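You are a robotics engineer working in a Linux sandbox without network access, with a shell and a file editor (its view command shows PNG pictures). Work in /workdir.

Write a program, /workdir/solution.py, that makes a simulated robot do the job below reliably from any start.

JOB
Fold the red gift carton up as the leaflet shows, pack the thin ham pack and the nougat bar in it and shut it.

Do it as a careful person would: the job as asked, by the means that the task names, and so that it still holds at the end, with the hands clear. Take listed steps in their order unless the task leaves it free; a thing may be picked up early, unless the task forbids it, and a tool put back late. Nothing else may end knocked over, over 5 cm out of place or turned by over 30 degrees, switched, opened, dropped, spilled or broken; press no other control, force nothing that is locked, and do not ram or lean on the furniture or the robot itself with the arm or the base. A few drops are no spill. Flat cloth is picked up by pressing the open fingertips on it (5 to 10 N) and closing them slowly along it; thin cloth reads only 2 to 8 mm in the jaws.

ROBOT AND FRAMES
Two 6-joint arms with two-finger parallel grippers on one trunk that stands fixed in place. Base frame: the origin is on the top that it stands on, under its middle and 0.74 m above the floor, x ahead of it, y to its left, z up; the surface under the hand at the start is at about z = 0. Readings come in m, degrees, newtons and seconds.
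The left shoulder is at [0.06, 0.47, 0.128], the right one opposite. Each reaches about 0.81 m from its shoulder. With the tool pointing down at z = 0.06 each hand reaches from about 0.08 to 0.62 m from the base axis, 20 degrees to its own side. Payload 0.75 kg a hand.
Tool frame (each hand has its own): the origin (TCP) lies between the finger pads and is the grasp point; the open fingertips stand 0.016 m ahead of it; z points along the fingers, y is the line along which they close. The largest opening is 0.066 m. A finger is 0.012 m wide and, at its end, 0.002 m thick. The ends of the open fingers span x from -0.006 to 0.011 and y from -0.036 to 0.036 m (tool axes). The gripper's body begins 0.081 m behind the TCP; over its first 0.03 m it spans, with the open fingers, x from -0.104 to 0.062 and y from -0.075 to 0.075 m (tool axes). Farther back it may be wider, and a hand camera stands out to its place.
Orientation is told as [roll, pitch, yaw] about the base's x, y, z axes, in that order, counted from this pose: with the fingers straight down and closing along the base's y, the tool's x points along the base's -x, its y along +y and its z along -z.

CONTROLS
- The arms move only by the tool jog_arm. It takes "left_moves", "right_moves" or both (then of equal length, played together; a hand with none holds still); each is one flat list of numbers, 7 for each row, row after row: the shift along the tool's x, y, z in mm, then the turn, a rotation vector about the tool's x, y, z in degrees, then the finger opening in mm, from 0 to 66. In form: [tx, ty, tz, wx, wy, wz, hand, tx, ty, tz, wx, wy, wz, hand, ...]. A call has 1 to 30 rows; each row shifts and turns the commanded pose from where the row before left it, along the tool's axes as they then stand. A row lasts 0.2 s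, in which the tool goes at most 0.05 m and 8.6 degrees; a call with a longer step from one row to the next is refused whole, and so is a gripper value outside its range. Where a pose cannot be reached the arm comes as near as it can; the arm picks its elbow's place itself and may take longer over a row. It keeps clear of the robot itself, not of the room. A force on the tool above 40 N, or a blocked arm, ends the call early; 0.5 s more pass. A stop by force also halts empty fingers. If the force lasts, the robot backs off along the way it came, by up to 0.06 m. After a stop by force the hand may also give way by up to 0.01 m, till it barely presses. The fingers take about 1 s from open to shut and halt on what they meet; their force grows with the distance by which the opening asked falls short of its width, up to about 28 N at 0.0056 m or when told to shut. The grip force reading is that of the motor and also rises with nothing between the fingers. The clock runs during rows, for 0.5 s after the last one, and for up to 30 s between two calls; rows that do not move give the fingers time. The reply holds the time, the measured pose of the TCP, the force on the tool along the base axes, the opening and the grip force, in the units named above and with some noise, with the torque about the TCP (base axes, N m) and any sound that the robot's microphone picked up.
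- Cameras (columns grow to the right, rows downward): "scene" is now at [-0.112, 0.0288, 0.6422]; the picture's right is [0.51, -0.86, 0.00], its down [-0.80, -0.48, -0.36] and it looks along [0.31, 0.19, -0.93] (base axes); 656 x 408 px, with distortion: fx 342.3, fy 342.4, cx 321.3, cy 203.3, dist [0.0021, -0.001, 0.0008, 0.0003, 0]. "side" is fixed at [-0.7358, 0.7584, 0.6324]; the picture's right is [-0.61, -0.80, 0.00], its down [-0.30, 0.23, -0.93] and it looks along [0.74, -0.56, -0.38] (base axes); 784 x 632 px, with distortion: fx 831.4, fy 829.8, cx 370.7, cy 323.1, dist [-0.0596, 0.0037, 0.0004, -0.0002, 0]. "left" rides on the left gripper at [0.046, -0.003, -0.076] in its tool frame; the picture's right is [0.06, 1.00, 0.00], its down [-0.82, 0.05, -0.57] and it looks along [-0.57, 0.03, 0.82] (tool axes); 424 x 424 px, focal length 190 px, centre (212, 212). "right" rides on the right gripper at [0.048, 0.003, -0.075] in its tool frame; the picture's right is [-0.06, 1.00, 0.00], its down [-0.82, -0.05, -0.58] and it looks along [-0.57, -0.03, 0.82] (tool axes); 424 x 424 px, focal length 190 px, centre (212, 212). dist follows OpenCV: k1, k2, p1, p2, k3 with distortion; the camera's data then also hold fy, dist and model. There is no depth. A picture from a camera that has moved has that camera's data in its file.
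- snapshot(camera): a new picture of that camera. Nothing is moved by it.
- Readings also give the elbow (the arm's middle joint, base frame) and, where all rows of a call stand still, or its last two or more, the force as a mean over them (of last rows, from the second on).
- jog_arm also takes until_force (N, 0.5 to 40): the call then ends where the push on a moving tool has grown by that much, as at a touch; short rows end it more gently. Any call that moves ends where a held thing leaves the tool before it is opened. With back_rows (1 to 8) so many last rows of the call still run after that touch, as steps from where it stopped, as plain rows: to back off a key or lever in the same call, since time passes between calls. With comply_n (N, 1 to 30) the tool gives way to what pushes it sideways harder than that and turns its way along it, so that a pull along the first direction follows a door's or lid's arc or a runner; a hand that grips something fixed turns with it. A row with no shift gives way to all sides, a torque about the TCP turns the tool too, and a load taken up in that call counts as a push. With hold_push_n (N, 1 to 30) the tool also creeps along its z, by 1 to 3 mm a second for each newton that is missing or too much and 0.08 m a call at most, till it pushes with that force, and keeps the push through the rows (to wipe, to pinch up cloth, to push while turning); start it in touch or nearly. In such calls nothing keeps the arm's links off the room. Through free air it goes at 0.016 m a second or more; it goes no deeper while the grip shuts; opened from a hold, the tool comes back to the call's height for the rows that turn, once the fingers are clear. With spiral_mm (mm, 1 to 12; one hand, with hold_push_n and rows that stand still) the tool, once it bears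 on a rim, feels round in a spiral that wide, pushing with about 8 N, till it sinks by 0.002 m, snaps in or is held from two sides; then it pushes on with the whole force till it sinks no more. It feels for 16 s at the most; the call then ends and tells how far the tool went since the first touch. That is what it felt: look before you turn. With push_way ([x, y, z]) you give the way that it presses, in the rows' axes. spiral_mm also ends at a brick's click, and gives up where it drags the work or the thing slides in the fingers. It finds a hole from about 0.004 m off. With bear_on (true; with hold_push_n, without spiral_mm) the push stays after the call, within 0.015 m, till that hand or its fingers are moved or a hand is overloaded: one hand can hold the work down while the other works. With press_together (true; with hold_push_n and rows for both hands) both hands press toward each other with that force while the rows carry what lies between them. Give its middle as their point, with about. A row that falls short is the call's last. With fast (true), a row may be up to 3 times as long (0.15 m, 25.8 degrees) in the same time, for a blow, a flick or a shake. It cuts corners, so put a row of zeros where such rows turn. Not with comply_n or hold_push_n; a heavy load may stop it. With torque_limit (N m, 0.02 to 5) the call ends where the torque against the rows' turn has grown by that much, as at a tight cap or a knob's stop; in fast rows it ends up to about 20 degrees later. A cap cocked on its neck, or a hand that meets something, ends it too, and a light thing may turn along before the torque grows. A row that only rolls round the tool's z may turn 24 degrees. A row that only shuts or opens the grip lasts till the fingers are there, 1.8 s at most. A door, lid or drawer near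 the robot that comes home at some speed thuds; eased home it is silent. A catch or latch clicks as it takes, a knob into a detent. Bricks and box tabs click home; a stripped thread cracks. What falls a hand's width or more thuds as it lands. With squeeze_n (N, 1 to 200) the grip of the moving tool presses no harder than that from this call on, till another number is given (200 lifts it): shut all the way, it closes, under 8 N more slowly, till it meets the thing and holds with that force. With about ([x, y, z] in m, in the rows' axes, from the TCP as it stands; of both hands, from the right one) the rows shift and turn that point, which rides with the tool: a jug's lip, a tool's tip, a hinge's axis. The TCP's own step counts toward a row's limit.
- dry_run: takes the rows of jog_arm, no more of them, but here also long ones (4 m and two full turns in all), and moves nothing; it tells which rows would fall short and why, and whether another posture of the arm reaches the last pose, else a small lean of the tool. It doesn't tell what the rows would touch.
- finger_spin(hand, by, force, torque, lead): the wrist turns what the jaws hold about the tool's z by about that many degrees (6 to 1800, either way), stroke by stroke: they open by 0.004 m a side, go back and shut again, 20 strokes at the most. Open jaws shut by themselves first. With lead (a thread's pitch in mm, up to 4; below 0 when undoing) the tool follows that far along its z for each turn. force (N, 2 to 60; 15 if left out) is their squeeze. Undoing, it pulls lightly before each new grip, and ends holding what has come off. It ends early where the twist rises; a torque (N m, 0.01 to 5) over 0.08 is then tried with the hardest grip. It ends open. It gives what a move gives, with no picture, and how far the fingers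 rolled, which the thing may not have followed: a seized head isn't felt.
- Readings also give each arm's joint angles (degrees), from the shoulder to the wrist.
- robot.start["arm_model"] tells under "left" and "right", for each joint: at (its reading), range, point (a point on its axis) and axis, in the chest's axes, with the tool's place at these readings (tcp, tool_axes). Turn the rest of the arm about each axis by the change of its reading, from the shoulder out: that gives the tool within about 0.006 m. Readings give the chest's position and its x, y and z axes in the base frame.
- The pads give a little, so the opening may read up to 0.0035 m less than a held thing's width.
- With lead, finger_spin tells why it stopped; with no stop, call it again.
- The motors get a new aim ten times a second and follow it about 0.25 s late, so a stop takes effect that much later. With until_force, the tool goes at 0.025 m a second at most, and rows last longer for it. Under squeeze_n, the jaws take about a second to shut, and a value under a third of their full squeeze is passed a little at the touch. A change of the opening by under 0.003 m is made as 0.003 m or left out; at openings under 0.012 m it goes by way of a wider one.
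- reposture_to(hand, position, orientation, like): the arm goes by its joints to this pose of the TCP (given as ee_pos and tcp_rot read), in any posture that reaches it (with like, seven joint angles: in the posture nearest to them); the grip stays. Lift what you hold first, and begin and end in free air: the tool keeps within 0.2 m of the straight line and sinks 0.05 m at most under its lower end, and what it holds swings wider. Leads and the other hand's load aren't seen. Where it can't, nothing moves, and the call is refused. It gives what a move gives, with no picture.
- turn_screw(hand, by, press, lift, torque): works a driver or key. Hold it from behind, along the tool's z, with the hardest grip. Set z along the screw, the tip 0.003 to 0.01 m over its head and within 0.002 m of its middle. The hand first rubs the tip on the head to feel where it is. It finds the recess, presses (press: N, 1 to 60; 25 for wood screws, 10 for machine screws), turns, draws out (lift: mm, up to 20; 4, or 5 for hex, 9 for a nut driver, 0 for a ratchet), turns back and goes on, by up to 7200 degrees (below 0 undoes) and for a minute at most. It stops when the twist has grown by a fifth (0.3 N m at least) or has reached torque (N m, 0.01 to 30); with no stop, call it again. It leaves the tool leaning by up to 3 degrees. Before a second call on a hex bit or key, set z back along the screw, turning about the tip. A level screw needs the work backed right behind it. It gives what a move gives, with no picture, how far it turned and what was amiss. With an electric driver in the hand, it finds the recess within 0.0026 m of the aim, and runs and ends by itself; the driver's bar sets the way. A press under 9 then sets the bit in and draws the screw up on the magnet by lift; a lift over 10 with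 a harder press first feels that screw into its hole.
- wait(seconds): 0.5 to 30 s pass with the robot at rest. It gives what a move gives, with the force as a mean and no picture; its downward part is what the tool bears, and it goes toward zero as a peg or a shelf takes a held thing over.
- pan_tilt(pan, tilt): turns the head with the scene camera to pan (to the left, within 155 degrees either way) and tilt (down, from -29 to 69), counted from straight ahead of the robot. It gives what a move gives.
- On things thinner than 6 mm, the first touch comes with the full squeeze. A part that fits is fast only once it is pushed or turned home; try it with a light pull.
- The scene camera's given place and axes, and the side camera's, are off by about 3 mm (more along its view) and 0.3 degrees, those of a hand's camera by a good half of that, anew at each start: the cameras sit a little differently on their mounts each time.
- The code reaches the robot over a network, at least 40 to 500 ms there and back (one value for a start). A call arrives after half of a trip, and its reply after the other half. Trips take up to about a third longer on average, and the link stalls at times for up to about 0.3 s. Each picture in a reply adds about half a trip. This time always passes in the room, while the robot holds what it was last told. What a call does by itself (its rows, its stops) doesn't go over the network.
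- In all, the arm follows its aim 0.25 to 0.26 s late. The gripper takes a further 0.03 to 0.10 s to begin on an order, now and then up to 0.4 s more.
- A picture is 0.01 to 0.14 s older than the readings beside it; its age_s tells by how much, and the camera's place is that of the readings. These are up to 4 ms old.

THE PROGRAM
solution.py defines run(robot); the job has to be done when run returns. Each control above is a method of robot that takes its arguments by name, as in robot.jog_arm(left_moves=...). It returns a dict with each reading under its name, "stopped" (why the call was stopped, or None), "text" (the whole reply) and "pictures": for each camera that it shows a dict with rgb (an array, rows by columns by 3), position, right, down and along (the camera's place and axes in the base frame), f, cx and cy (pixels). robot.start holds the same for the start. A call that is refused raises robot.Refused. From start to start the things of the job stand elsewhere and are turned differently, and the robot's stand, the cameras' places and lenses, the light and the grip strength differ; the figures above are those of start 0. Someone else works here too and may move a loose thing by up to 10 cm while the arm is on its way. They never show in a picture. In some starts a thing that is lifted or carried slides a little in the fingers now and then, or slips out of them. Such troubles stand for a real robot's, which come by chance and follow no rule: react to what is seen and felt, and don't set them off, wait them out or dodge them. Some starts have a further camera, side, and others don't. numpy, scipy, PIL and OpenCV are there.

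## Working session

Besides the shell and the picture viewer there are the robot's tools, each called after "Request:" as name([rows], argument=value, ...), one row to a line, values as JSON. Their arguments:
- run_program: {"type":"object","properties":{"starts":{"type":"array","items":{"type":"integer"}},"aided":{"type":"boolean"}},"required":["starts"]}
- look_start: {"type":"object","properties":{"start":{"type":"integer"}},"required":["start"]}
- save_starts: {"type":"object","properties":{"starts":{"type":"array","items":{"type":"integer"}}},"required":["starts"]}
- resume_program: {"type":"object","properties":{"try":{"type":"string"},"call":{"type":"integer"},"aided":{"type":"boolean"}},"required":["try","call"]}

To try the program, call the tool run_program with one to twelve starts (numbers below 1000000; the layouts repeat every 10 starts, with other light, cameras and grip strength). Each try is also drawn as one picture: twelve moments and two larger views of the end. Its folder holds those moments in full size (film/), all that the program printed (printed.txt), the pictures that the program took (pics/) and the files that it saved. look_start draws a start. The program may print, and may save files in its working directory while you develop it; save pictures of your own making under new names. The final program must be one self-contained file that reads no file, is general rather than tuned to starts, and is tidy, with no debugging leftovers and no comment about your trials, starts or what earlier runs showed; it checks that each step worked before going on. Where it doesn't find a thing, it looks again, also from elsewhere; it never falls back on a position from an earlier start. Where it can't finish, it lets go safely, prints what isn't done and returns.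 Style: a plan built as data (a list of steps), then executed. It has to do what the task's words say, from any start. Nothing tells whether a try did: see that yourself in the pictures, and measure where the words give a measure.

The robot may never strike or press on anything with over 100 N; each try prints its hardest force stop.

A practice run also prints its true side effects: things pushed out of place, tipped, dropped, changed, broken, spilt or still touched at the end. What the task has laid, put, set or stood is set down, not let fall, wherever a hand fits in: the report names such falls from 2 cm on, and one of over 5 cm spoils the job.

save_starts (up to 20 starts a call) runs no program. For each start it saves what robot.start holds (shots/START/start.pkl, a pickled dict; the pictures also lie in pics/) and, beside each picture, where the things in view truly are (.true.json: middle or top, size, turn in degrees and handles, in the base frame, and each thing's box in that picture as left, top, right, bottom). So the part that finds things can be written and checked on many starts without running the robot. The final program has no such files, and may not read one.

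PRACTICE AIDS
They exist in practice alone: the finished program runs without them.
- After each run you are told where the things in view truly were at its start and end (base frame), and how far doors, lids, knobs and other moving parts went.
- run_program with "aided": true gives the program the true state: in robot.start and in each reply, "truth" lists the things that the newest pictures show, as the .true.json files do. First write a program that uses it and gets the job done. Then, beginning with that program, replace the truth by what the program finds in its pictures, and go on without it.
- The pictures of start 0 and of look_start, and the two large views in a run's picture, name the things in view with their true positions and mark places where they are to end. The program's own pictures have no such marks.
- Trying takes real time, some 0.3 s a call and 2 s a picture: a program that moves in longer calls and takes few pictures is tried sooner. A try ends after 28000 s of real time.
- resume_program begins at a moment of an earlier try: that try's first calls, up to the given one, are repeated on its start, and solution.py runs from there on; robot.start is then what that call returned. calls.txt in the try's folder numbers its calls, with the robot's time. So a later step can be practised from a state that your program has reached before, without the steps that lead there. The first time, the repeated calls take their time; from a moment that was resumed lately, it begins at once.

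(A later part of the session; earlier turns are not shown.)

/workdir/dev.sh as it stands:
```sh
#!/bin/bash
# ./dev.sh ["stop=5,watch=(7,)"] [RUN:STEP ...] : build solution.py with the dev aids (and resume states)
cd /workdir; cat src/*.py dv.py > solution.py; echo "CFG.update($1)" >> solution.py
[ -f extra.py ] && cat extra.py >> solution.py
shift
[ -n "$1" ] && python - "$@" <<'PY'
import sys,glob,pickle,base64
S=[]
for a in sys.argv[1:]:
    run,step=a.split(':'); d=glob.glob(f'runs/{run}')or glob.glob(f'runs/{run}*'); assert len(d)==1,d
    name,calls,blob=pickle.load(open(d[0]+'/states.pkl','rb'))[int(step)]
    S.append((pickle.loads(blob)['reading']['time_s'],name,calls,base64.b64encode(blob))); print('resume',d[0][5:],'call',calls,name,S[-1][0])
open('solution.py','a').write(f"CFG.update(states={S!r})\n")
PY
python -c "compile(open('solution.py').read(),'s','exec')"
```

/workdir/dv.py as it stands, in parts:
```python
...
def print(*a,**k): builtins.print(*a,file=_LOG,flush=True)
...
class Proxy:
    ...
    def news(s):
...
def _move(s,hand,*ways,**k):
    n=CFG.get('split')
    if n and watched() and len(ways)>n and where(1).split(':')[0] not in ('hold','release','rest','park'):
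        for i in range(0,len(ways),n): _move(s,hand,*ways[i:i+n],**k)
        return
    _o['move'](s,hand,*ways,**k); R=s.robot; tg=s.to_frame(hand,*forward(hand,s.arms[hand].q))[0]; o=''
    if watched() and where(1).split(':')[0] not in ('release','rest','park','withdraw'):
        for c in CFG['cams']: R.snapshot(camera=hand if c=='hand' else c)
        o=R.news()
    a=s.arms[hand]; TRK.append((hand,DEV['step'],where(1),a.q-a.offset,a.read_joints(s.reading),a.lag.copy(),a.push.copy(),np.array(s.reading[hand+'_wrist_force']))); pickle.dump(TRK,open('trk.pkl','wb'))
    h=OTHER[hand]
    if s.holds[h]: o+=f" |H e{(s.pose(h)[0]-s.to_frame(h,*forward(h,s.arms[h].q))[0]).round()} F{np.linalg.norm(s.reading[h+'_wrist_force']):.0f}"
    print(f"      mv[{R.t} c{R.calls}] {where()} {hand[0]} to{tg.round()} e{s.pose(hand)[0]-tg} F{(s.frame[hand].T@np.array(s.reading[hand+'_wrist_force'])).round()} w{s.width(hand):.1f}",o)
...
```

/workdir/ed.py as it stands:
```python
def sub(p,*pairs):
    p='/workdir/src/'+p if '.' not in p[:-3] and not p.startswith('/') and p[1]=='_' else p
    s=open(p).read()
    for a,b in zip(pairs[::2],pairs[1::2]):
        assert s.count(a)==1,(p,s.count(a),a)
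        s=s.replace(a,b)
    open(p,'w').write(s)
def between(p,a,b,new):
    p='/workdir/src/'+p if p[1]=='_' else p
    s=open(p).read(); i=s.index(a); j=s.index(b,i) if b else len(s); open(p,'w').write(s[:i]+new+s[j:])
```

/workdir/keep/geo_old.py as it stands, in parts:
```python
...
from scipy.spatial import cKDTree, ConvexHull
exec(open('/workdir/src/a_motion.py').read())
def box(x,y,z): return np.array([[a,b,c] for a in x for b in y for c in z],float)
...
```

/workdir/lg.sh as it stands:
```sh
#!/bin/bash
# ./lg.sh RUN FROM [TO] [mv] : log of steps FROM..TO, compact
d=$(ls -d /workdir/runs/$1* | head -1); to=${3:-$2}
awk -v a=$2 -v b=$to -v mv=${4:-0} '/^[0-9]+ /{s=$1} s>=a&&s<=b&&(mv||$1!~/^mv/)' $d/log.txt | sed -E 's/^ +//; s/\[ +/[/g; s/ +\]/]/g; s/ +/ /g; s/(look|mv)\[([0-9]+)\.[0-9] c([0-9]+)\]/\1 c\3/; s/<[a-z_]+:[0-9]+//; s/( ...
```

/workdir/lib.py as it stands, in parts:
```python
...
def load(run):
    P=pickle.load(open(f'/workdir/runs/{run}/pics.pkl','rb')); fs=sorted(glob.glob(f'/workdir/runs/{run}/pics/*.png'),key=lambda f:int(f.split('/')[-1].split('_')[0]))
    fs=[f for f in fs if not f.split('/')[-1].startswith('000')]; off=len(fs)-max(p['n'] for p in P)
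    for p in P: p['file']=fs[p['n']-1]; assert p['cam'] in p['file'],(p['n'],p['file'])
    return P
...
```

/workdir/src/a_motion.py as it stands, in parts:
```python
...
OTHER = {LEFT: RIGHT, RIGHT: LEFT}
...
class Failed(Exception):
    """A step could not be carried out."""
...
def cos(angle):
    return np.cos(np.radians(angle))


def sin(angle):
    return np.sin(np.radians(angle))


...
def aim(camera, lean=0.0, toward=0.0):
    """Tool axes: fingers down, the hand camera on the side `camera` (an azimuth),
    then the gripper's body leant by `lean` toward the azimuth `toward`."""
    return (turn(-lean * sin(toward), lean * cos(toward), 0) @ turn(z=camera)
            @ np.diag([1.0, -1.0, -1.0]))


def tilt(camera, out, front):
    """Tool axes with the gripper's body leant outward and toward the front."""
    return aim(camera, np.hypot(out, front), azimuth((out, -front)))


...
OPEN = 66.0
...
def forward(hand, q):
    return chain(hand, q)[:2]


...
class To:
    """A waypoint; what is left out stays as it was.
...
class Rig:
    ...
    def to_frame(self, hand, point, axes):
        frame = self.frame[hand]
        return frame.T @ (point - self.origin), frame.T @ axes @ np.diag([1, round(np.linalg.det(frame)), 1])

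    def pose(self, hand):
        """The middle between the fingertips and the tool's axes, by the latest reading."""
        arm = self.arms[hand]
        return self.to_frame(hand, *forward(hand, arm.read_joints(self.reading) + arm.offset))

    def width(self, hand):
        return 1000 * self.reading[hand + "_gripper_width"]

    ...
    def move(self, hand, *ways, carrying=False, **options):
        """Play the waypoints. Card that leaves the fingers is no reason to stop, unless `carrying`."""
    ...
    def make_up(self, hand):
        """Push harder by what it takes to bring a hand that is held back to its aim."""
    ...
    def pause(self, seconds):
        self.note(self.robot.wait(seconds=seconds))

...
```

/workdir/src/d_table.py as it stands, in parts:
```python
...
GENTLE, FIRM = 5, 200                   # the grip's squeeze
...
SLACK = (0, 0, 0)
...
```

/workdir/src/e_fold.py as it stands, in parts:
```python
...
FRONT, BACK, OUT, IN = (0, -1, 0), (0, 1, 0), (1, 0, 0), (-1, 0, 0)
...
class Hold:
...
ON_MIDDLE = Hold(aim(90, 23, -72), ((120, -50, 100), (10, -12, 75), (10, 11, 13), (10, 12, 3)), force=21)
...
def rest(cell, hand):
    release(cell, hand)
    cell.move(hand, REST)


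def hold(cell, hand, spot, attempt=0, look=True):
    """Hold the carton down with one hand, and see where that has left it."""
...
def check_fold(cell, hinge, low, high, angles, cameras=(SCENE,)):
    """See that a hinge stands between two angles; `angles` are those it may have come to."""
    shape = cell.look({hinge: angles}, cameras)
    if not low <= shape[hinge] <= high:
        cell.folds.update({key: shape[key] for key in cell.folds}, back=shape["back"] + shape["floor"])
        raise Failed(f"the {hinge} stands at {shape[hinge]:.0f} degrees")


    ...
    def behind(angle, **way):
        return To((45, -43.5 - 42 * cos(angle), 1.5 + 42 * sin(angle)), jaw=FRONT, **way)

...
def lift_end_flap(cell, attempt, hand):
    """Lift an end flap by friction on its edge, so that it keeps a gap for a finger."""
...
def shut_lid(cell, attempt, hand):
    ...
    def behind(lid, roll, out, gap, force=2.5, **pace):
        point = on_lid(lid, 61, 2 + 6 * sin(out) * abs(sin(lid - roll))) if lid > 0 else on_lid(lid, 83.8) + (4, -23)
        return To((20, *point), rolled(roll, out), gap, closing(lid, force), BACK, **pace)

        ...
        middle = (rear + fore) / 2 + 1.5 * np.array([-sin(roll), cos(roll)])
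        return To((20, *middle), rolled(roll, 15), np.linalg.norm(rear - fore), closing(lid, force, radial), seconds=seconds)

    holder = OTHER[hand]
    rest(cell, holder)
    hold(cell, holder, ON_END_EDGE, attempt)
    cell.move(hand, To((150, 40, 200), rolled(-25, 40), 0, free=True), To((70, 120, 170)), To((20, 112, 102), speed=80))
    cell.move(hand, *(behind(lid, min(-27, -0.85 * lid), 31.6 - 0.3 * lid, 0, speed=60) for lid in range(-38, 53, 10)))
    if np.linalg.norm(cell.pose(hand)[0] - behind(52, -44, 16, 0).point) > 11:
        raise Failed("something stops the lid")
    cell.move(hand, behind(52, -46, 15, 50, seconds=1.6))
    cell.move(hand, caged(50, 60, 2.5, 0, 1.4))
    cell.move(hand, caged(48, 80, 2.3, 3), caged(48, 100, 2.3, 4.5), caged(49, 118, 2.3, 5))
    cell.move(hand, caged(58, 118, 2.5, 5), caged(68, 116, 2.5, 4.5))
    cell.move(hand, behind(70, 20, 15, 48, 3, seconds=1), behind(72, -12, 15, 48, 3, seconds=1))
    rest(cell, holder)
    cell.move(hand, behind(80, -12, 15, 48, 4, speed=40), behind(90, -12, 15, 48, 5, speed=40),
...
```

View /workdir/v/m.png

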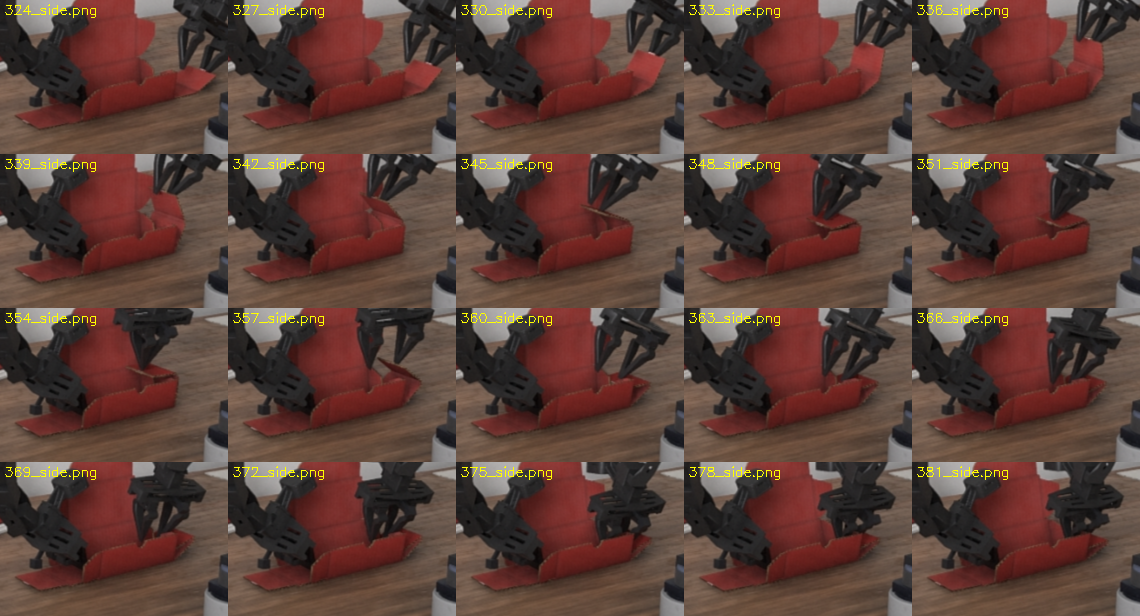

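```bash
cd /workdir && cat > /tmp/t.py <<'EOF'
import glob,pickle,sys
for d in sorted(glob.glob('runs/060*')):
    P=pickle.load(open(d+'/pics.pkl','rb')); o=[]
    for st,s in ((11,'R'),(16,'L')):
        a=[p for p in P if p['step']==st and 'check' in p['where']][-1:]+[p for p in P if p['step']==st+1][:2]
        o.append(s+' '+' '.join(str([round(p['true'][s+k]) for k in 'oti']).replace(' ','') for p in a))
    print(d[5:],*o)
EOF
python - < /tmp/t.py; python - <<'EOF'
import pickle
T=pickle.load(open('/workdir/runs/060_start40/pics.pkl','rb'))
EOF
grep -n "left wall top" -A12 shots/40/*scene*.true.json shots/40/pics/*scene*.true.json 2>/dev/null | head -30; ls runs/060_start40 runs/060_start40/pics | head -30
```

```text
060_start32 R [1,3,19] [1,3,19] [0,3,19] L [5,14,17] [0,3,17] [0,3,17]
060_start40 R [0,16,4] [0,16,4] [0,16,4] L [1,36,5] [0,17,5] [0,17,5]
060_start41 R [1,8,14] [1,8,14] [1,8,14] L [0,35,7] [0,16,7] [0,16,7]
060_start44 R [0,1,23] [0,1,23] [0,1,23] L 
060_start45 R [0,0,21] [0,0,21] [0,0,21] L 
060_start46 R [1,14,19] [1,3,19] [1,3,19] L [5,17,15] [0,6,15] [0,6,15]
060_start47 R [4,5,11] [4,5,11] [4,5,11] L [8,27,5] [0,11,5] [0,11,5]
060_start48 R [0,4,20] [0,4,20] [0,4,20] L [6,16,16] [0,4,16] [0,4,16]
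060_start52 R [0,5,16] [0,5,16] [0,5,16] L [0,31,7] [0,14,7] [0,14,7]
060_start55 R [0,2,19] [0,2,19] [0,2,19] L [0,15,20] [0,4,20] [0,4,20]
060_start63 R [1,9,12] [1,9,12] [1,9,12] L [5,32,4] [0,14,4] [0,14,4]
060_start69 R [0,4,19] [0,4,19] [0,4,19] L [0,14,20] [0,1,20] [0,1,20]
shots/40/pics/000_scene.true.json:1:{"time_s": 0.0, "things": [{"name": "red gift carton", "centre": [0.316, 0.006, 0.002], "size": [0.171, 0.087, 0.003], "yaw": -80.0, "tilt": 0, "foot_top_z": [0.0, 0.003], "box": [357, 133, 430, 176]}, {"name": "thin ham pack", "centre": [0.217, 0.285, 0.009], "size": [0.11, 0.038, 0.017], "yaw": -9.0, "tilt": 0, "foot_top_z": [0.0, 0.017], "box": [260, 126, 295, 165]}, {"name": "red gift carton inside", "top": [0.32, 0.006, 0.003], "size": [0.127, 0.06], "yaw": -80.0}, {"name": "nougat bar", "centre": [0.104, -0.055, 0.008], "size": [0.115, 0.034, 0.016], "yaw": 67.0, "tilt": 0, "foot_top_z": [0.0, 0.016], "box": [366, 213, 416, 261]}, {"name": "red gift carton right outer wall", "centre": [0.336, -0.105, 0.002], "moves": "turns", "axis": [-0.98, -0.18, 0.0], "pivot": [0.331, -0.079, 0.002], "now": -0.0, "shut_open": [90.0, 0.0], "box": [426, 146, 451, 180]}, {"name": "red gift carton right wall top", "centre": [0.341, -0.135, 0.002], "moves": "turns", "axis": [-0.98, -0.18, 0.0], "pivot": [0.341, -0.131, 0.002], "now": -0.0, "shut_open": [90.0, 0.0], "box": [449, 151, 453, 180]}, {"name": "red gift carton right back ear", "centre": [0.401, -0.082, 0.002], "handles": [[0.4, -0.095, 0.002]], "moves": "turns", "axis": [-0.98, -0.18, 0.0], "pivot": [0.4, -0.063, 0.002], "now": 0.0, "shut_open": [90.0, 0.0], "box": [429, 129, 445, 147]}, {"name": "red gift carton right front ear", "centre": [0.267, -0.106, 0.002], "handles": [[0.272, -0.118, 0.002]], "moves": "turns",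 "axis": [-0.98, -0.18, 0.0], "pivot": [0.261, -0.088, 0.002], "now": -0.0, "shut_open": [90.0, 0.0], "box": [422, 176, 440, 195]}, {"name": "red gift carton right inner wall", "centre": [0.346, -0.163, 0.002], "handles": [[0.35, -0.181, 0.002]], "moves": "turns", "axis": [-0.98, -0.18, 0.0], "pivot": [0.342, -0.138, 0.002], "now": -0.0, "shut_open": [90.0, 0.0], "box": [451, 152, 474, 183]}, {"name": "red gift carton left inner wall", "centre": [0.286, 0.174, 0.002], "handles": [[0.282, 0.192, 0.002]], "moves": "turns", "axis": [0.98, 0.18, 0.0], "pivot": [0.29, 0.149, 0.002], "now": -0.0, "shut_open": [90.0, 0.0], "box": [316, 127, 341, 156]}, {"name": "red gift carton left wall top", "centre": [0.291, 0.146, 0.002], "moves": "turns", "axis": [0.98, 0.18, 0.0], "pivot": [0.291, 0.142, 0.002], "now": -0.0, "shut_open": [90.0, 0.0], "box": [334, 129, 343, 156]}, {"name": "red gift carton back wall", "centre": [0.385, 0.018, 0.002], "moves": "turns", "axis": [0.18, -0.98, 0.0], "pivot": [0.359, 0.013, 0.002], "now": -0.0, "shut_open": [90.0, 0.0], "box": [365, 117, 431, 146]}, {"name": "red gift carton left back ear", "centre": [0.365, 0.117, 0.002], "handles": [[0.359, 0.129, 0.002]], "moves": "turns", "axis": [0.98, 0.18, 0.0], "pivot": [0.371, 0.099, 0.002], "now": 0.0, "shut_open": [90.0, 0.0], "box": [351, 117, 368, 133]}, {"name": "red gift carton front wall", "centre": [0.247, -0.007, 0.002], "moves": "turns", "axis": [-0.18, 0.98, 0.0], "pivot": [0.273, -0.002, 0.002], "now": 0.0, "shut_open": [90.0, 0.0], "box": [354, 161, 425, 194]}, {"name": "red gift carton left outer wall", "centre": [0.296, 0.116, 0.002], "moves": "turns", "axis": [0.98, 0.18, 0.0], "pivot": [0.301, 0.09, 0.002], "now": -0.0, "shut_open": [90.0, 0.0], "box": [336, 129, 364, 161]}, {"name": "red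 gift carton left lid wing", "centre": [0.435, 0.122, 0.002], "handles": [[0.441, 0.14, 0.002]], "moves": "turns", "axis": [0.98, 0.18, 0.0], "pivot": [0.437, 0.103, 0.002], "now": 0.0, "shut_open": [90.0, 0.0], "box": [358, 95, 376, 117]}]}
runs/060_start40:
calls.txt
film
film.png
log.txt
pics
pics.pkl
printed.txt
solution.py
states.pkl
trk.pkl

runs/060_start40/pics:
000_left.json
000_left.png
000_right.json
000_right.png
000_scene.json
000_scene.png
000_side.json
000_side.png
009_scene.json
009_scene.png
010_scene.json
010_scene.png
013_left.json
013_left.png
016_left.json
016_left.png
019_left.json
```

```bash
cd /workdir && cat > /tmp/e.py <<'EOF'
from ed import *
between('e_fold.py','def lift_end_flap(','# ---------------------------------------------------------------- the lid','''def lift_end_flap(cell, attempt, hand):
    """Lift an end flap by friction on its edge, so that it keeps a gap for a finger.

    The wall top lies between two hinges, and the one that gives first takes all further
    bending. That has to be the outer wall's, so the push on the edge eases early.
    """
    def lifted(wall, flap, inward, upward, speed=30):
        push = (-inward * cos(flap) - upward * sin(flap), 0, upward * cos(flap) - inward * sin(flap))
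        edge = 85.6 + 56.4 * cos(wall) + 55 * cos(flap), -18, 1.5 + 56.4 * sin(wall) + 55 * sin(flap)
        return To(edge, jaw=OUT, push=push, speed=speed)

    extra = 1.5 * attempt
    hold(cell, OTHER[hand], ON_MIDDLE, attempt)
    cell.move(hand, To((225, -18, 80), tilt(-90, 10, 0), 40, jaw=OUT, free=True), To((207, -18, 10), jaw=OUT),
              To((207, -18, 0), jaw=OUT, speed=40), To(push=(0, 0, -5), seconds=0.4),
              To((197, -18, 0), jaw=OUT, push=(-12 - extra, 0, -5), seconds=1))
    cell.move(hand, To(seconds=0.6), lifted(0, 3, 10 + extra, 0.5), lifted(1, 12, 7 + extra, 1),
              lifted(5, 27, 4 + extra, 1.5), lifted(9, 43, 3, 1.5), lifted(9, 58, 2, 1.5))
    cell.pause(2.5)
    cell.move(hand, lifted(4, 32, 0, 0, 40), To((212, -18, 27), jaw=OUT), To((260, -18, 60), jaw=OUT))
    cell.folds[f"{hand} wall top"] = 18
    check_fold(cell, f"{hand} wall top", 10, 50, range(0, 41, 6))


def close_end(cell, attempt, hand, spot):
    """Raise an outer wall, roll the inner wall over the ears, and press it till its tab clicks."""
    def outer(radius, angle, lean=None, gap=None, speed=60, **way):
        return To((85.6 + radius * cos(angle), 0, 1.5 + radius * sin(angle)), lean and tilt(-90, *lean), gap,
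                  jaw=OUT, speed=speed, **way)

    def inner(radius, angle, jaw, lean=None, gap=None, **way):
        return To((79 - radius * sin(angle), 0, 54.6 + radius * cos(angle)), lean and tilt(-90, *lean), gap,
                  jaw=jaw, **way)

    def on_ridge(gap, force, seconds=1):
        return To((74, 0, 54), tilt(-90, 63, 0), gap, (-force / 12, 0, -force), IN, seconds=seconds)

    hold(cell, OTHER[hand], spot, attempt)
    clicks, panels = cell.clicks, [f"{hand} {panel}" for panel in ("outer wall", "wall top", "inner wall")]
    if cell.folds.get(panels[2]):       # rolled before and sprung half open, so flatten the wall top first
        cell.move(hand, To((190, 0, 70), tilt(-90, 55, 0), OPEN, jaw=OUT, free=True), To((160, 0, 22), jaw=OUT),
                  outer(48, 24), outer(44, 45, speed=40), outer(40, 68, speed=40), outer(33, 87, (63, 0), 50, speed=40))
        cell.move(hand, on_ridge(28, 4, 1.4), on_ridge(28, 10, 0.6), on_ridge(38, 12), on_ridge(38, 23), To(seconds=4))
        cell.move(hand, on_ridge(28, 4), outer(36, 86, (45, 12), 50, push=SLACK, seconds=1.2),
                  outer(40, 86, (30, 16), speed=40))
    else:
        cell.move(hand, To((235, 0, 60), tilt(-90, 34, 0), 50, jaw=OUT, free=True), To((215, 0, 25), jaw=OUT),
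                  To((212, 0, 7), jaw=OUT), To((186, 0, 6), jaw=OUT, speed=40))
        cell.move(hand, outer(94, 12, speed=40), outer(88, 28), outer(88, 45, (34, 10), 40),
                  outer(88, 62, (32, 12), 34), outer(88, 80, (30, 12), 30), inner(34, 20, OUT, speed=60))
        cell.move(hand, inner(34, 50, OUT, speed=40), inner(34, 85, OUT, (25, 14), 26, speed=30),
                  inner(34, 85, OUT, gap=0, seconds=0.8))
        cell.move(hand, inner(35, 70, None, (3, 16), speed=60), inner(35, 70, IN, gap=62, seconds=1.8),
                  inner(35, 76, IN, (24, 16), speed=60))
    cell.folds.update(zip(panels, (50, 55, 36)))
    cell.move(hand, inner(35, 90, IN, (24, 16), 49, seconds=0.8))
    if cell.held_back(hand) > 10:
        raise Failed("the end wall isn't between the jaws")
    cell.move(hand, inner(37, 112, IN, (16, 18), 46, speed=30), inner(41, 135, IN, (8, 18), 40, speed=30),
              inner(44, 155, IN, (5, 20), 29, push=(-2, 0, -3), speed=30))
    cell.make_up(hand)
    cell.move(hand, To((82.3, 0, 16), tilt(-90, 3, 20), 0, SLACK, seconds=1.6))
    cell.move(hand, To(seconds=0.4), squeeze_n=12)
    cell.move(hand, To((82.3, 0, 7), push=(0, 0, -19), seconds=1.6), To(seconds=0.6))
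    cell.move(hand, To(push=SLACK), To(gap=28, seconds=0.8), squeeze_n=FIRM)
    cell.move(hand, To((82.3, -20, 80), speed=60), To((130, -50, 100)))
    rest(cell, hand)
    cell.folds.update(dict.fromkeys(panels, 90))
    check_fold(cell, panels[0], 78, 100, range(0, 91, 10))
    if cell.clicks == clicks:
        cell.move(hand, To((130, -40, 100), aim(0, 62, 0), 0, free=True), To((74, -5, 70)), To((74, -5, 59), speed=40),
                  To(push=(0, 0, -20), seconds=1))
        cell.move(hand, To(push=SLACK), To((76, -5, 75), speed=60), To((130, -40, 100)))
        rest(cell, hand)
    if cell.clicks == clicks and attempt < 2:
        raise Failed(f"the {hand} end hasn't clicked home")
    cell.folds.update(front=88, back=88)
    cell.locked.update(panels, ("front", "back", f"{hand} front ear", f"{hand} back ear"))


''')
EOF
python - < /tmp/e.py; cat ed.py; cat src/c_cell.py
```

```text
def sub(p,*pairs):
    p='/workdir/src/'+p if '.' not in p[:-3] and not p.startswith('/') and p[1]=='_' else p
    s=open(p).read()
    for a,b in zip(pairs[::2],pairs[1::2]):
        assert s.count(a)==1,(p,s.count(a),a)
        s=s.replace(a,b)
    open(p,'w').write(s)
def between(p,a,b,new):
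    p='/workdir/src/'+p if p[1]=='_' else p
    s=open(p).read(); i=s.index(a); j=s.index(b,i) if b else len(s); open(p,'w').write(s[:i]+new+s[j:])


# ---------------------------------------------------------------- arms and cameras together

SCENE = "scene"
WORK_PLACE = np.array([300.0, 0.0, -88.0])
LOOKOUTS = (((230, -40, 260), aim(0, 15, 0)), ((450, -20, 230), aim(-90, 5, -90)), ((250, -130, 240), aim(0)))


class Cell(Rig):
    """The arms, the cameras with their calibration, and what is known of the carton."""

    def __init__(self, robot):
        super().__init__(robot)
        self.mounts = {}
        for hand, arm in self.arms.items():
            tip, axes = arm.read_pose(robot.start)
            picture = Picture(robot.start["pictures"][hand])
            self.mounts[hand] = axes.T @ (picture.position - tip), axes.T @ picture.axes
        self.camera_errors = {camera: np.zeros(6) for camera in (LEFT, RIGHT, SCENE)}
        self.gains = {camera: colour_gains(robot.start["pictures"][camera]) for camera in self.camera_errors}
        self.shape = None                   # the carton as it was last seen
        self.folds = {}                     # the angles that its hinges are taken to have
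        self.locked = set()                 # the hinges that can move no more
        self.holds = dict.fromkeys(SIDE)    # where each hand holds it down
        self.places = {}                    # where the goods were last seen

    def camera_pose(self, hand, q, error):
        tip, axes = forward(hand, q)
        offset, mount = self.mounts[hand]
        return tip + axes @ (offset + error[:3]), axes @ turn(*error[3:]) @ mount

    def picture(self, camera):
        """A new picture, with its camera where calibration puts it."""
        picture = Picture(self.robot.snapshot(camera=camera)["pictures"][camera], self.gains[camera])
        error = self.camera_errors[camera]
        if camera == SCENE:
            return picture.moved(error[:3], error[3:], picture.position)
        arm, (offset, mount) = self.arms[camera], self.mounts[camera]
        axes = picture.axes @ mount.T
        read = arm.read_joints(self.reading)
        joints = inverse(camera, picture.position - axes @ offset, axes)
        picture.joints = read if joints is None else joints
        picture.position, picture.axes = self.camera_pose(camera, picture.joints + arm.offset, error)
        return picture

    def guesses(self, picture, loose):
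        """Shapes that the carton may have, the likeliest first, each with the hinges that may be at other angles."""
        def all_loose(shape):
            return {**{hinge: shape[hinge] + np.arange(-100, 41, 10) for hinge in self.folds
                       if hinge not in self.locked}, **loose}

        shape = {**flat_blank(place_of(self.shape)), **self.folds}
        if shape["back"] < 30 and not any(spot and spot.on_floor for spot in self.holds.values()):
            shape.update(floor=shape["back"], back=0)       # it rests on the lid, with the floor in the air
        yield shape, loose
        yield shape, all_loose(shape)
        for undone in (0, 1 / 3, 2 / 3, 1):     # it may have been moved, and the last fold may not have held
            guess = {key: shape[key] + undone * (self.shape[key] - shape[key]) for key in shape}
            guess = find_carton(guess, picture, 150, 45)
            yield guess, loose
            yield guess, all_loose(guess)

    def look(self, loose=None, cameras=(SCENE,)):
        """Find the carton anew, and let waypoints count from it.

        Each hinge in `loose` may be at any of the angles given for it.
        """
        pictures, share, found = [self.picture(camera) for camera in cameras], 0, None
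        for guess, hinges in self.guesses(pictures[0], loose or {}):
            new_share, new = fit_carton(guess, pictures, hinges)
            if new_share > share + 0.05:
                share, found = new_share, new
            if share > GOOD_FIT:
                break
        if share < FAIR_FIT:
            share, found = fit_carton(find_carton(self.shape, pictures[0], 300, 180), pictures, loose or {})
            if share < GOOD_FIT:
                raise Failed("the carton isn't seen in the shape that it should have")
        self.shape = found
        self.use_carton_frame()
        return found

    def use_carton_frame(self):
        self.use_frame(place_of(self.shape), mirrored=True)

    def park(self, hand):
        """Take a hand that is in free air up and out to its own side."""
        self.use_frame(WORK_PLACE, mirrored=True)
        tip, _ = self.pose(hand)
        self.move(hand, To((*tip[:2], max(tip[2], 110)), push=(0, 0, 0)), To((340, 10, 190), aim(0, 15, 0), free=True))
        if self.shape:
            self.use_carton_frame()

    def survey(self):
        """Pictures of the whole table, one after another: the head's, then the hands' from above."""
        yield self.picture(SCENE)
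        for hand in SIDE:
            for point, axes in LOOKOUTS:
                self.use_frame(WORK_PLACE, mirrored=True)
                self.move(hand, To(point, axes, OPEN, free=True), To(seconds=0.4))
                picture = self.picture(hand)
                self.park(hand)
                yield picture


# ---------------------------------------------------------------- finding the blank, and calibration

# Views of the flat blank: the camera's side, the hand's lean, where it leans, the distance.
VIEWS = ((90, 25, -60, 240), (90, 20, 60, 240), (45, 40, -45, 230), (0, 35, 45, 250), (0, 50, 0, 270),
         (-60, 40, -45, 280), (-90, 55, 25, 260), (-110, 50, 0, 300), (-120, 25, -60, 300))
SIGHT = np.array([-0.28, 0.0, 0.96])    # the hand camera's best line of sight, in the tool's axes


def find_blank(cell, attempt):
    cell.robot.pan_tilt(pan=0, tilt=58)
    cell.anchor()
    for hand in SIDE:
        cell.park(hand)
    for picture in cell.survey():
        share, shape = fit_carton(find_carton(flat_blank((250, 0, 0)), picture, 400, 180), [picture], {})
        if share > FAIR_FIT:
            cell.shape = shape
            return
    raise Failed("the flat carton isn't seen")


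def sight_blank(cell, hand, views, swing):
    """Joint angles, and the camera's place and axes in the blank's frame, for each view in reach."""
    blank = flat_blank(place_of(cell.shape))
    middle = on_table(place_of(blank), MIDDLE)
    outward = SIDE[hand] * (SHOULDER[hand] + [200, 0, 0] - middle)
    cell.use_frame((*middle[:2], azimuth(outward) + swing), mirrored=True)
    sightings = []
    for camera, lean, toward, distance in views:
        axes = aim(camera, lean, toward)
        tip = [20, -10, 0] - axes @ (distance * SIGHT + cell.mounts[hand][0])
        wrist = cell.to_base(hand, tip - 215 * axes[:, 2], axes)[0]
        ways = To(tip, axes, OPEN, free=True), To(seconds=0.4)
        if wrist[0] > 480 or np.linalg.norm((wrist - SHOULDER[hand])[:2]) < 130 or not cell.can_move(hand, *ways):
            continue
        cell.move(hand, *ways)
        picture = cell.picture(hand)
        shape, points, share = fit(find_carton(blank, picture, 70, 10), [picture],
                                   dict(zip(CAMERA, (15, 15, 15, 4, 4, 4))), (20, 12, 7, 4, 2.5, 2))
        if points > 100 and share > 0.65:
            seen, rotation = corrected(picture, shape), turn(z=-shape["yaw"])
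            sightings.append((picture.joints, rotation @ (seen.position - on_table(place_of(shape))),
                              rotation @ seen.axes))
    cell.park(hand)
    return sightings


def calibrate(cell, attempt, views, least):
    """Find the joints' offsets and the cameras' errors from views of the flat blank."""
    before = place_of(cell.look())
    sightings = {hand: sight_blank(cell, hand, VIEWS if attempt else views, 15 * sin(90 * attempt)) for hand in SIDE}
    picture = cell.picture(SCENE)
    if max(apart(place_of(cell.look()), before)) > 2 or min(map(len, sightings.values())) < max(1, least - attempt):
        raise Failed("too few steady views of the blank")
    arm_spreads = [3, 3, 3, 3, 3, 3, 2, 2, 2, 0.2, 0.2, 0.2]
    spreads = np.array([4, 4, 0.5, *arm_spreads, *arm_spreads])

    def misses(steps):
        figures, found = steps * spreads, [steps]
        place = before + figures[:3]
        for hand, errors in zip(SIDE, figures[3:].reshape(2, 12)):
            for joints, position, axes in sightings[hand]:
                model_position, model_axes = cell.camera_pose(hand, joints + errors[:6], errors[6:])
                position, axes = on_table(place, position), turn(z=place[2]) @ axes
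                found += [(position - model_position + (axes - model_axes) @ [0, -60, 170]) / 0.7,
                          turn_vector(axes @ model_axes.T) / 0.2]
        return np.concatenate(found)

    result = least_squares(misses, np.zeros(len(spreads)), loss="soft_l1", f_scale=2)
    if np.median(np.abs(result.fun[len(spreads):])) > 2:
        raise Failed("the views of the blank don't agree")
    figures = result.x * spreads
    for hand, errors in zip(SIDE, figures[3:].reshape(2, 12)):
        arm = cell.arms[hand]
        arm.q, arm.offset, cell.camera_errors[hand] = arm.q + errors[:6] - arm.offset, errors[:6], errors[6:]
    cell.shape = flat_blank(before + figures[:3])
    shape, _, _ = fit(cell.shape, [picture], dict(zip(CAMERA, (3, 3, 4, 0.3, 0.3, 0.3))))
    cell.camera_errors[SCENE] = cell.camera_errors[SCENE] + [shape[key] for key in CAMERA]
    cell.use_carton_frame()
```

```bash
cd /workdir && cat > /tmp/e.py <<'EOF'
from ed import *
sub('a_motion.py','''    def width(self, hand):
''','''    def held_back(self, hand):
        """How far a hand is from its aim."""
        return np.linalg.norm(self.pose(hand)[0] - self.to_frame(hand, *forward(hand, self.arms[hand].q))[0])

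    def width(self, hand):
''')
sub('e_fold.py','''    if np.linalg.norm(cell.pose(hand)[0] - behind(52, -44, 16, 0).point) > 11:''','''    if cell.held_back(hand) > 11:''')
sub('/workdir/dv.py','''        o=R.news()
    a=s.arms''','''    o=R.news()
    a=s.arms''')
EOF
python - < /tmp/e.py; python geo.py -q 2>&1 | tail -5; cat geo.py | head -60
```

```text
([], 653, 204, array([87.3, 20.2, 23.9, 45.1, 16.3, 11.1]))
"kinematic stand-in with clearances:  python geo.py [x y yaw] [-v -q -f -a] [from=N to=N]"
import sys,pickle,json,runpy,os,numpy as np,cv2
from scipy.spatial import cKDTree, ConvexHull
import glob
for f_ in sorted(glob.glob('/workdir/src/*.py')): exec(compile(open(f_).read(),os.path.basename(f_),'exec'))
np.set_printoptions(precision=1,suppress=True,linewidth=200)
def box(x,y,z): return np.array([[a,b,c] for a in x for b in y for c in z],float)
def grip_parts(w):
    P={}
    for s,n in ((1,'fingerA'),(-1,'fingerB')):
        P[n]=np.vstack([box((-3,9),(s*w/2,s*(w/2+1.5)),(16,)),box((-22,22),(s*(w/2+4.2),s*(w/2+25)),(-35,)),box((-28,26),(s*(w/2+5.3),s*(w/2+25)),(-48,)),box((-26,16),(s*(w/2+5.3),s*(w/2+25)),(-70,))])
    P['rail']=box((-26,16),(-76,76),(-96,-70)); P['cam']=box((30,63),(-21,21),(-100,-68)); P['motor']=box((-40,12),(-20,20),(-132,-96)); P['dummy']=box((-116,-60),(-21,21),(-136,-95)); P['wrist']=box((-30,30),(-30,30),(-215,-132))
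    return {k:v-FINGERTIP for k,v in P.items()}
_c={}
def cloud(V,step=3.):
    key=(V.round(1).tobytes(),step)
    if key not in _c:
        out=[]
        for a,b,c in V[ConvexHull(V,qhull_options='QJ').simplices]:
            n=int(max(np.linalg.norm(b-a),np.linalg.norm(c-a),np.linalg.norm(c-b))/step)+1; i,j=np.mgrid[:n+1,:n+1]; m=i+j<=n
            out.append(a+np.outer(i[m]/n,b-a)+np.outer(j[m]/n,c-a))
        P=np.vstack(out); _c[key]=P[np.unique((P/step*1.3).round(),axis=0,return_index=True)[1]]
    return _c[key]
PAN=[('floor',None,None,None,[(-85.6,-43.5),(85.6,-43.5),(85.6,43.5),(-85.6,43.5)]),
 ('F','floor',(0,-43.5),(-1,0),[(-82.3,-43.5),(-82.3,-96.3),(82.3,-96.3),(82.3,-43.5)]),('B','floor',(0,43.5),(1,0),[(-82.3,43.5),(-82.3,96.5),(82.3,96.5),(82.3,43.5)]),
 ('lid','B',(0,96.5),(1,0),[(-74.3,96.5),(-74.3,180.3),(74.3,180.3),(74.3,96.5)]),('tuck','lid',(0,180.3),(1,0),[(-70,180.3),(-69,210),(-63,223),(-55,227),(55,227),(63,223),(69,210),(70,180.3)])]
for s,n in ((-1,'L'),(1,'R')):
    m=lambda P:[(s*x,y) for x,y in P]; ear=[(82.3,47),(118,47),(122.5,52),(122,80),(98,94),(82.3,96.3)]
    PAN+=[(n+'fe','F',(s*82.3,0),(0,-s),m([(x,-y) for x,y in ear])),(n+'be','B',(s*82.3,0),(0,-s),m(ear)),(n+'o','floor',(s*85.6,0),(0,-s),m([(85.6,-45),(138.7,-45),(138.7,45),(85.6,45)])),
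     (n+'t',n+'o',(s*138.7,0),(0,-s),m([(138.7,-41),(145.5,-41),(145.5,41),(138.7,41)])),(n+'i',n+'t',(s*145.5,0),(0,-s),m([(145.5,-41),(197,-38),(197,38),(145.5,41)])),
     (n+'w','lid',(s*74.3,0),(0,-s),m([(74.3,99),(85,101),(100,113),(112,128),(118,140),(118,160),(74.3,175)]))]
def carton(ang,place):
    T={None:(turn(z=place[2]),np.array([place[0],place[1],0.]))}; out={}
    for n,par,piv,ax,poly in PAN:
        R,t=T[par]
        if piv: r=turn(*(np.r_[ax,0]*ang.get(n,0))); p=np.r_[piv,1.5]; R,t=R@r,t+R@(p-r@p)
        T[n]=R,t; out[n]=(np.array([[x,y,z] for x,y in poly for z in (0,3.)]),R,t)
    return out
def depth(V,P):
    "signed distance bound of points P to hull V"
    key=V.round(1).tobytes()
    if key not in _c: _c[key]=np.unique(ConvexHull(V).equations.round(4),axis=0)
    E=_c[key]; return (P@E[:,:3].T+E[:,3]).max(1).min()
def clearances(poses,gaps,ang,place,lim=8):
    out={}; G={}
    for h,(p,R) in poses.items(): G[h]={k:(V,cloud(V,2. if k[0]=='f' else 6.)@R.T+p) for k,V in grip_parts(round(gaps[h]/2)*2).items()}
    C=carton(ang,place)
    for h in G:
        for k,(V,P) in G[h].items():
            n=h[0]+'.'+k; out[n,'table']=P[:,2].min(); out[n,'post']=(np.hypot(P[:,0]+P[:,2]*.15,P[:,1])-np.where(P[:,2]<80,52,25)).min()
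            for m,(W,R,t) in C.items():
                Q=(P-t)@R
                if np.all(Q.min(0)<W.max(0)+lim) and np.all(Q.max(0)>W.min(0)-lim): out[n,m]=depth(W,Q)
    if len(G)==2:
        p,R=poses[RIGHT]
        for k,(V,P) in G[LEFT].items():
            Q=(P-p)@R
            for m,(W,_) in G[RIGHT].items():
                if np.all(Q.min(0)<W.max(0)+30) and np.all(Q.max(0)>W.min(0)-30): out['l.'+k,'r.'+m]=depth(W,Q)-15
    return {k:v for k,v in out.items() if v<lim}
```

```bash
cd /workdir && ./dev.sh "steps=1,attempts=1,folds={12:{'right outer wall':50,'right wall top':55,'right inner wall':36}}" 060_start44:12
```

```text
resume 060_start44 call 253 close the right end 727.4
```

Request:
resume_program(try="060_start44", call=280, aided=true)

```text
start 44: the program ran to its end; ended at 872 s after 28 calls; force stops 0; side effects: none; picture: runs/068_start44/film.png
truly, at the start (base frame, m): red gift carton middle [0.231, 0.181, 0.002], turned 82.0 degrees; thin ham pack middle [0.265, 0.525, 0.009], turned -87.0 degrees; red gift carton inside top [0.227, 0.181, 0.003], turned 82.0 degrees; nougat bar middle [0.285, -0.136, 0.008], turned -24.0 degrees; sealing ring middle [0.31, -0.49, 0.005], turned -90.0 degrees; barrel lid middle [0.31, -0.405, 0.014], turned -90.0 degrees; nozzle holder middle [0.312, -0.572, 0.016], turned -80.0 degrees; round nozzle middle [0.215, -0.437, 0.029], turned -90.0 degrees; star nozzle middle [0.215, -0.502, 0.029], turned -90.0 degrees; nozzle block middle [0.215, -0.532, 0.027], turned -90.0 degrees; flat nozzle middle [0.215, -0.567, 0.029], turned -90.0 degrees; red gift carton right inner wall middle [0.254, 0.351, 0.002], turned to -0.0 degrees (shut 90.0, open 0.0); red gift carton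 right wall top middle [0.25, 0.322, 0.002], turned to -0.0 degrees (shut 90.0, open 0.0); red gift carton right front ear middle [0.312, 0.272, 0.002], turned to -0.0 degrees (shut 90.0, open 0.0); red gift carton right outer wall middle [0.246, 0.292, 0.002], turned to -0.0 degrees (shut 90.0, open 0.0); red gift carton right back ear middle [0.177, 0.29, 0.002], turned to 0.0 degrees (shut 90.0, open 0.0)
truly, at the end (base frame, m): red gift carton middle [0.301, -0.01, 0.002], turned -87.0 degrees; thin ham pack middle [0.265, 0.525, 0.009], turned -87.0 degrees; red gift carton inside top [0.305, -0.009, 0.003], turned -87.0 degrees; nougat bar middle [0.083, -0.254, 0.008], turned 90.0 degrees; barrel lid middle [0.31, -0.405, 0.014], turned -90.0 degrees; round nozzle middle [0.215, -0.437, 0.029], turned -90.0 degrees; sealing ring middle [0.31, -0.49, 0.005], turned -90.0 degrees; star nozzle middle [0.215, -0.502, 0.029], turned -90.0 degrees; red gift carton left inner wall middle [0.292, 0.162, 0.003], turned to -0.0 degrees (shut 90.0, open 0.0); red gift carton right wall top middle [0.307, -0.129, 0.047], turned to 33.8 degrees (shut 90.0, open 0.0); red gift carton right lid wing middle [0.368, -0.099, 0.094], turned to -0.0 degrees (shut 90.0, open 0.0); red gift carton left lid wing middle [0.358, 0.087, 0.094], turned to -0.0 degrees (shut 90.0, open 0.0); red gift carton right inner wall middle [0.306, -0.105, 0.06], turned to 71.5 degrees (shut 90.0, open 0.0); nozzle block middle [0.215, -0.532, 0.027], turned -90.0 degrees; red gift carton left wall top middle [0.293, 0.133, 0.002], turned to 0.8 degrees (shut 90.0, open 0.0); nozzle holder middle [0.312, -0.572, 0.016], turned -80.0 degrees
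truly, parts that move: red gift carton right inner wall turns from 90 (shut) to 0 (open) degrees: -0 at the start, -0 to 121.4 on the way, 71.5 at the end; red gift carton right wall top turns from 90 (shut) to 0 (open) degrees: -0 at the start, -0 to 60.9 on the way, 33.8 at the end; red gift carton right front ear turns from 90 (shut) to 0 (open) degrees: -0 at the start, -0 to 90.8 on the way, 87.4 at the end; red gift carton right outer wall turns from 90 (shut) to 0 (open) degrees: -0 at the start, -0 to 90.5 on the way, 51.5 at the end; red gift carton right back ear turns from 90 (shut) to 0 (open) degrees: 0 at the start, 0 to 91.1 on the way, 86.9 at the end; red gift carton left inner wall turns from 90 (shut) to 0 (open) degrees: 0 at the start, 0 to 0 on the way, -0 at the end; red gift carton left lid wing turns from 90 (shut) to 0 (open) degrees: -0.1 at the start, -0.1 to -0 on the way, -0 at the end; red gift carton right lid wing turns from 90 (shut) to 0 (open) degrees: -0.1 at the start, -0.1 to -0 on the way, -0 at the end
NOT DONE close the right end
```

```bash
cd /workdir && W=170 ./lg.sh 068 12 12 1 | sed 's/|H.*F[0-9]*//' | grep -v "release\|rest\|withdraw\|park" | head -30; sed -n '275,283p' runs/060_start44/calls.txt | cut -c1-80
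```

```text
12 close the right end [802.4 c255 cpu0]
c256 hold:1144 l to[110 -30 100] e[1.6 -1.1 -1] F[0 1 2] w0.0 F=83 B=76 lid=8 Lfe=-9 Rfe=91 Ro=51 Rt=33 Ri=72
look c257 hold:1146 err[-3.1 5 0.8] n235/0.90 ~B:78 ~lid:5 
c258 hold:1152 l to[74 -0 3] e[-0.9 0.4 4.6] F[3 -1 10] w0.0 Rbe=91 moved[2 -0.1 0]
c259 hold:1156 l to[74 -0 3] e[-0 0.3 2.7] F[3 -1 24] w0.0 
look c260 hold:1159 err[-3.2 5.4 1.1] n191/0.85 ~B:79 ~lid:4 
c262 close_end:1314<<lambda>:1678 r to[76 -0 57] e[2 2.2 -1.9] F[1 1 1] w49.8 Ro=86 
c264 close_end:1316<<lambda>:1678 r to[83 0 37] e[0.6 -1.2 -5.3] F[-6 4 20] w42.6 Rfe=87 Rbe=86 Ro=81 Rt=41 Ri=88 
c265 close_end:1317<<lambda>:1678 r to[67 -2 54] e[1.9 -0.2 -4.1] F[4 -3 -1] w50.6 Rbe=88 Ro=86 Rt=33 Ri=72 
c266 close_end:1329<<lambda>:1678 r to[66 1 45] e[1.4 0.6 -0.9] F[4 -2 1] w50.6 Ri=74 
c267 close_end:1332<<lambda>:1678 r to[75 0 13] e[-1.2 -2.6 -4] F[-0 0 2] w29.4 Rfe=89 Ro=88 Rt=46 Ri=111 
c268 make_up:337 r to[75 0 13] e[0.5 -3.2 -4.6] F[-2 2 0] w29.4 Ri=113 
c269 close_end:1335<<lambda>:1678 r to[82 -0 16] e[0.3 -2.8 -4.7] F[-2 -1 -4] w8.6 Lo=2 Rbe=90 Ro=90 Rt=58 Ri=121 moved[2 -0.1 0] 
c270 close_end:1336<<lambda>:1678 r to[82 -0 16] e[0.3 -2.8 -4.4] F[-2 0 -5] w8.8 
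c271 close_end:1337<<lambda>:1678 r to[82 -0 7] e[0.7 -2.3 -3] F[0 -2 25] w9.0 Rt=61 Ri=119 
c272 close_end:1338<<lambda>:1678 r to[82 -0 7] e[-0 -2.1 -2.6] F[1 0 2] w28.1 Rt=52 Ri=115 
c273 close_end:1339<<lambda>:1678 r to[130 -50 100] e[-1.9 0.2 -1.2] F[-3 3 -0] w27.9 Ro=52 Rt=34 Ri=72 
look c276 check_fold:1166 err[-3.7 5.7 0.9] n175/0.77 ~B:78 ~lid:4 ~Ro:48 
Attempt 1 to close the right end failed: the right outer wall stands at 48 degrees.
NOT DONE from close the right end
275 787.5 s jog_arm
276 789.0 s jog_arm
277 790.7 s jog_arm
278 793.9 s jog_arm
279 796.6 s jog_arm
280 800.7 s jog_arm
281 804.8 s jog_arm
282 804.9 s snapshot
283 807.3 s jog_arm
```

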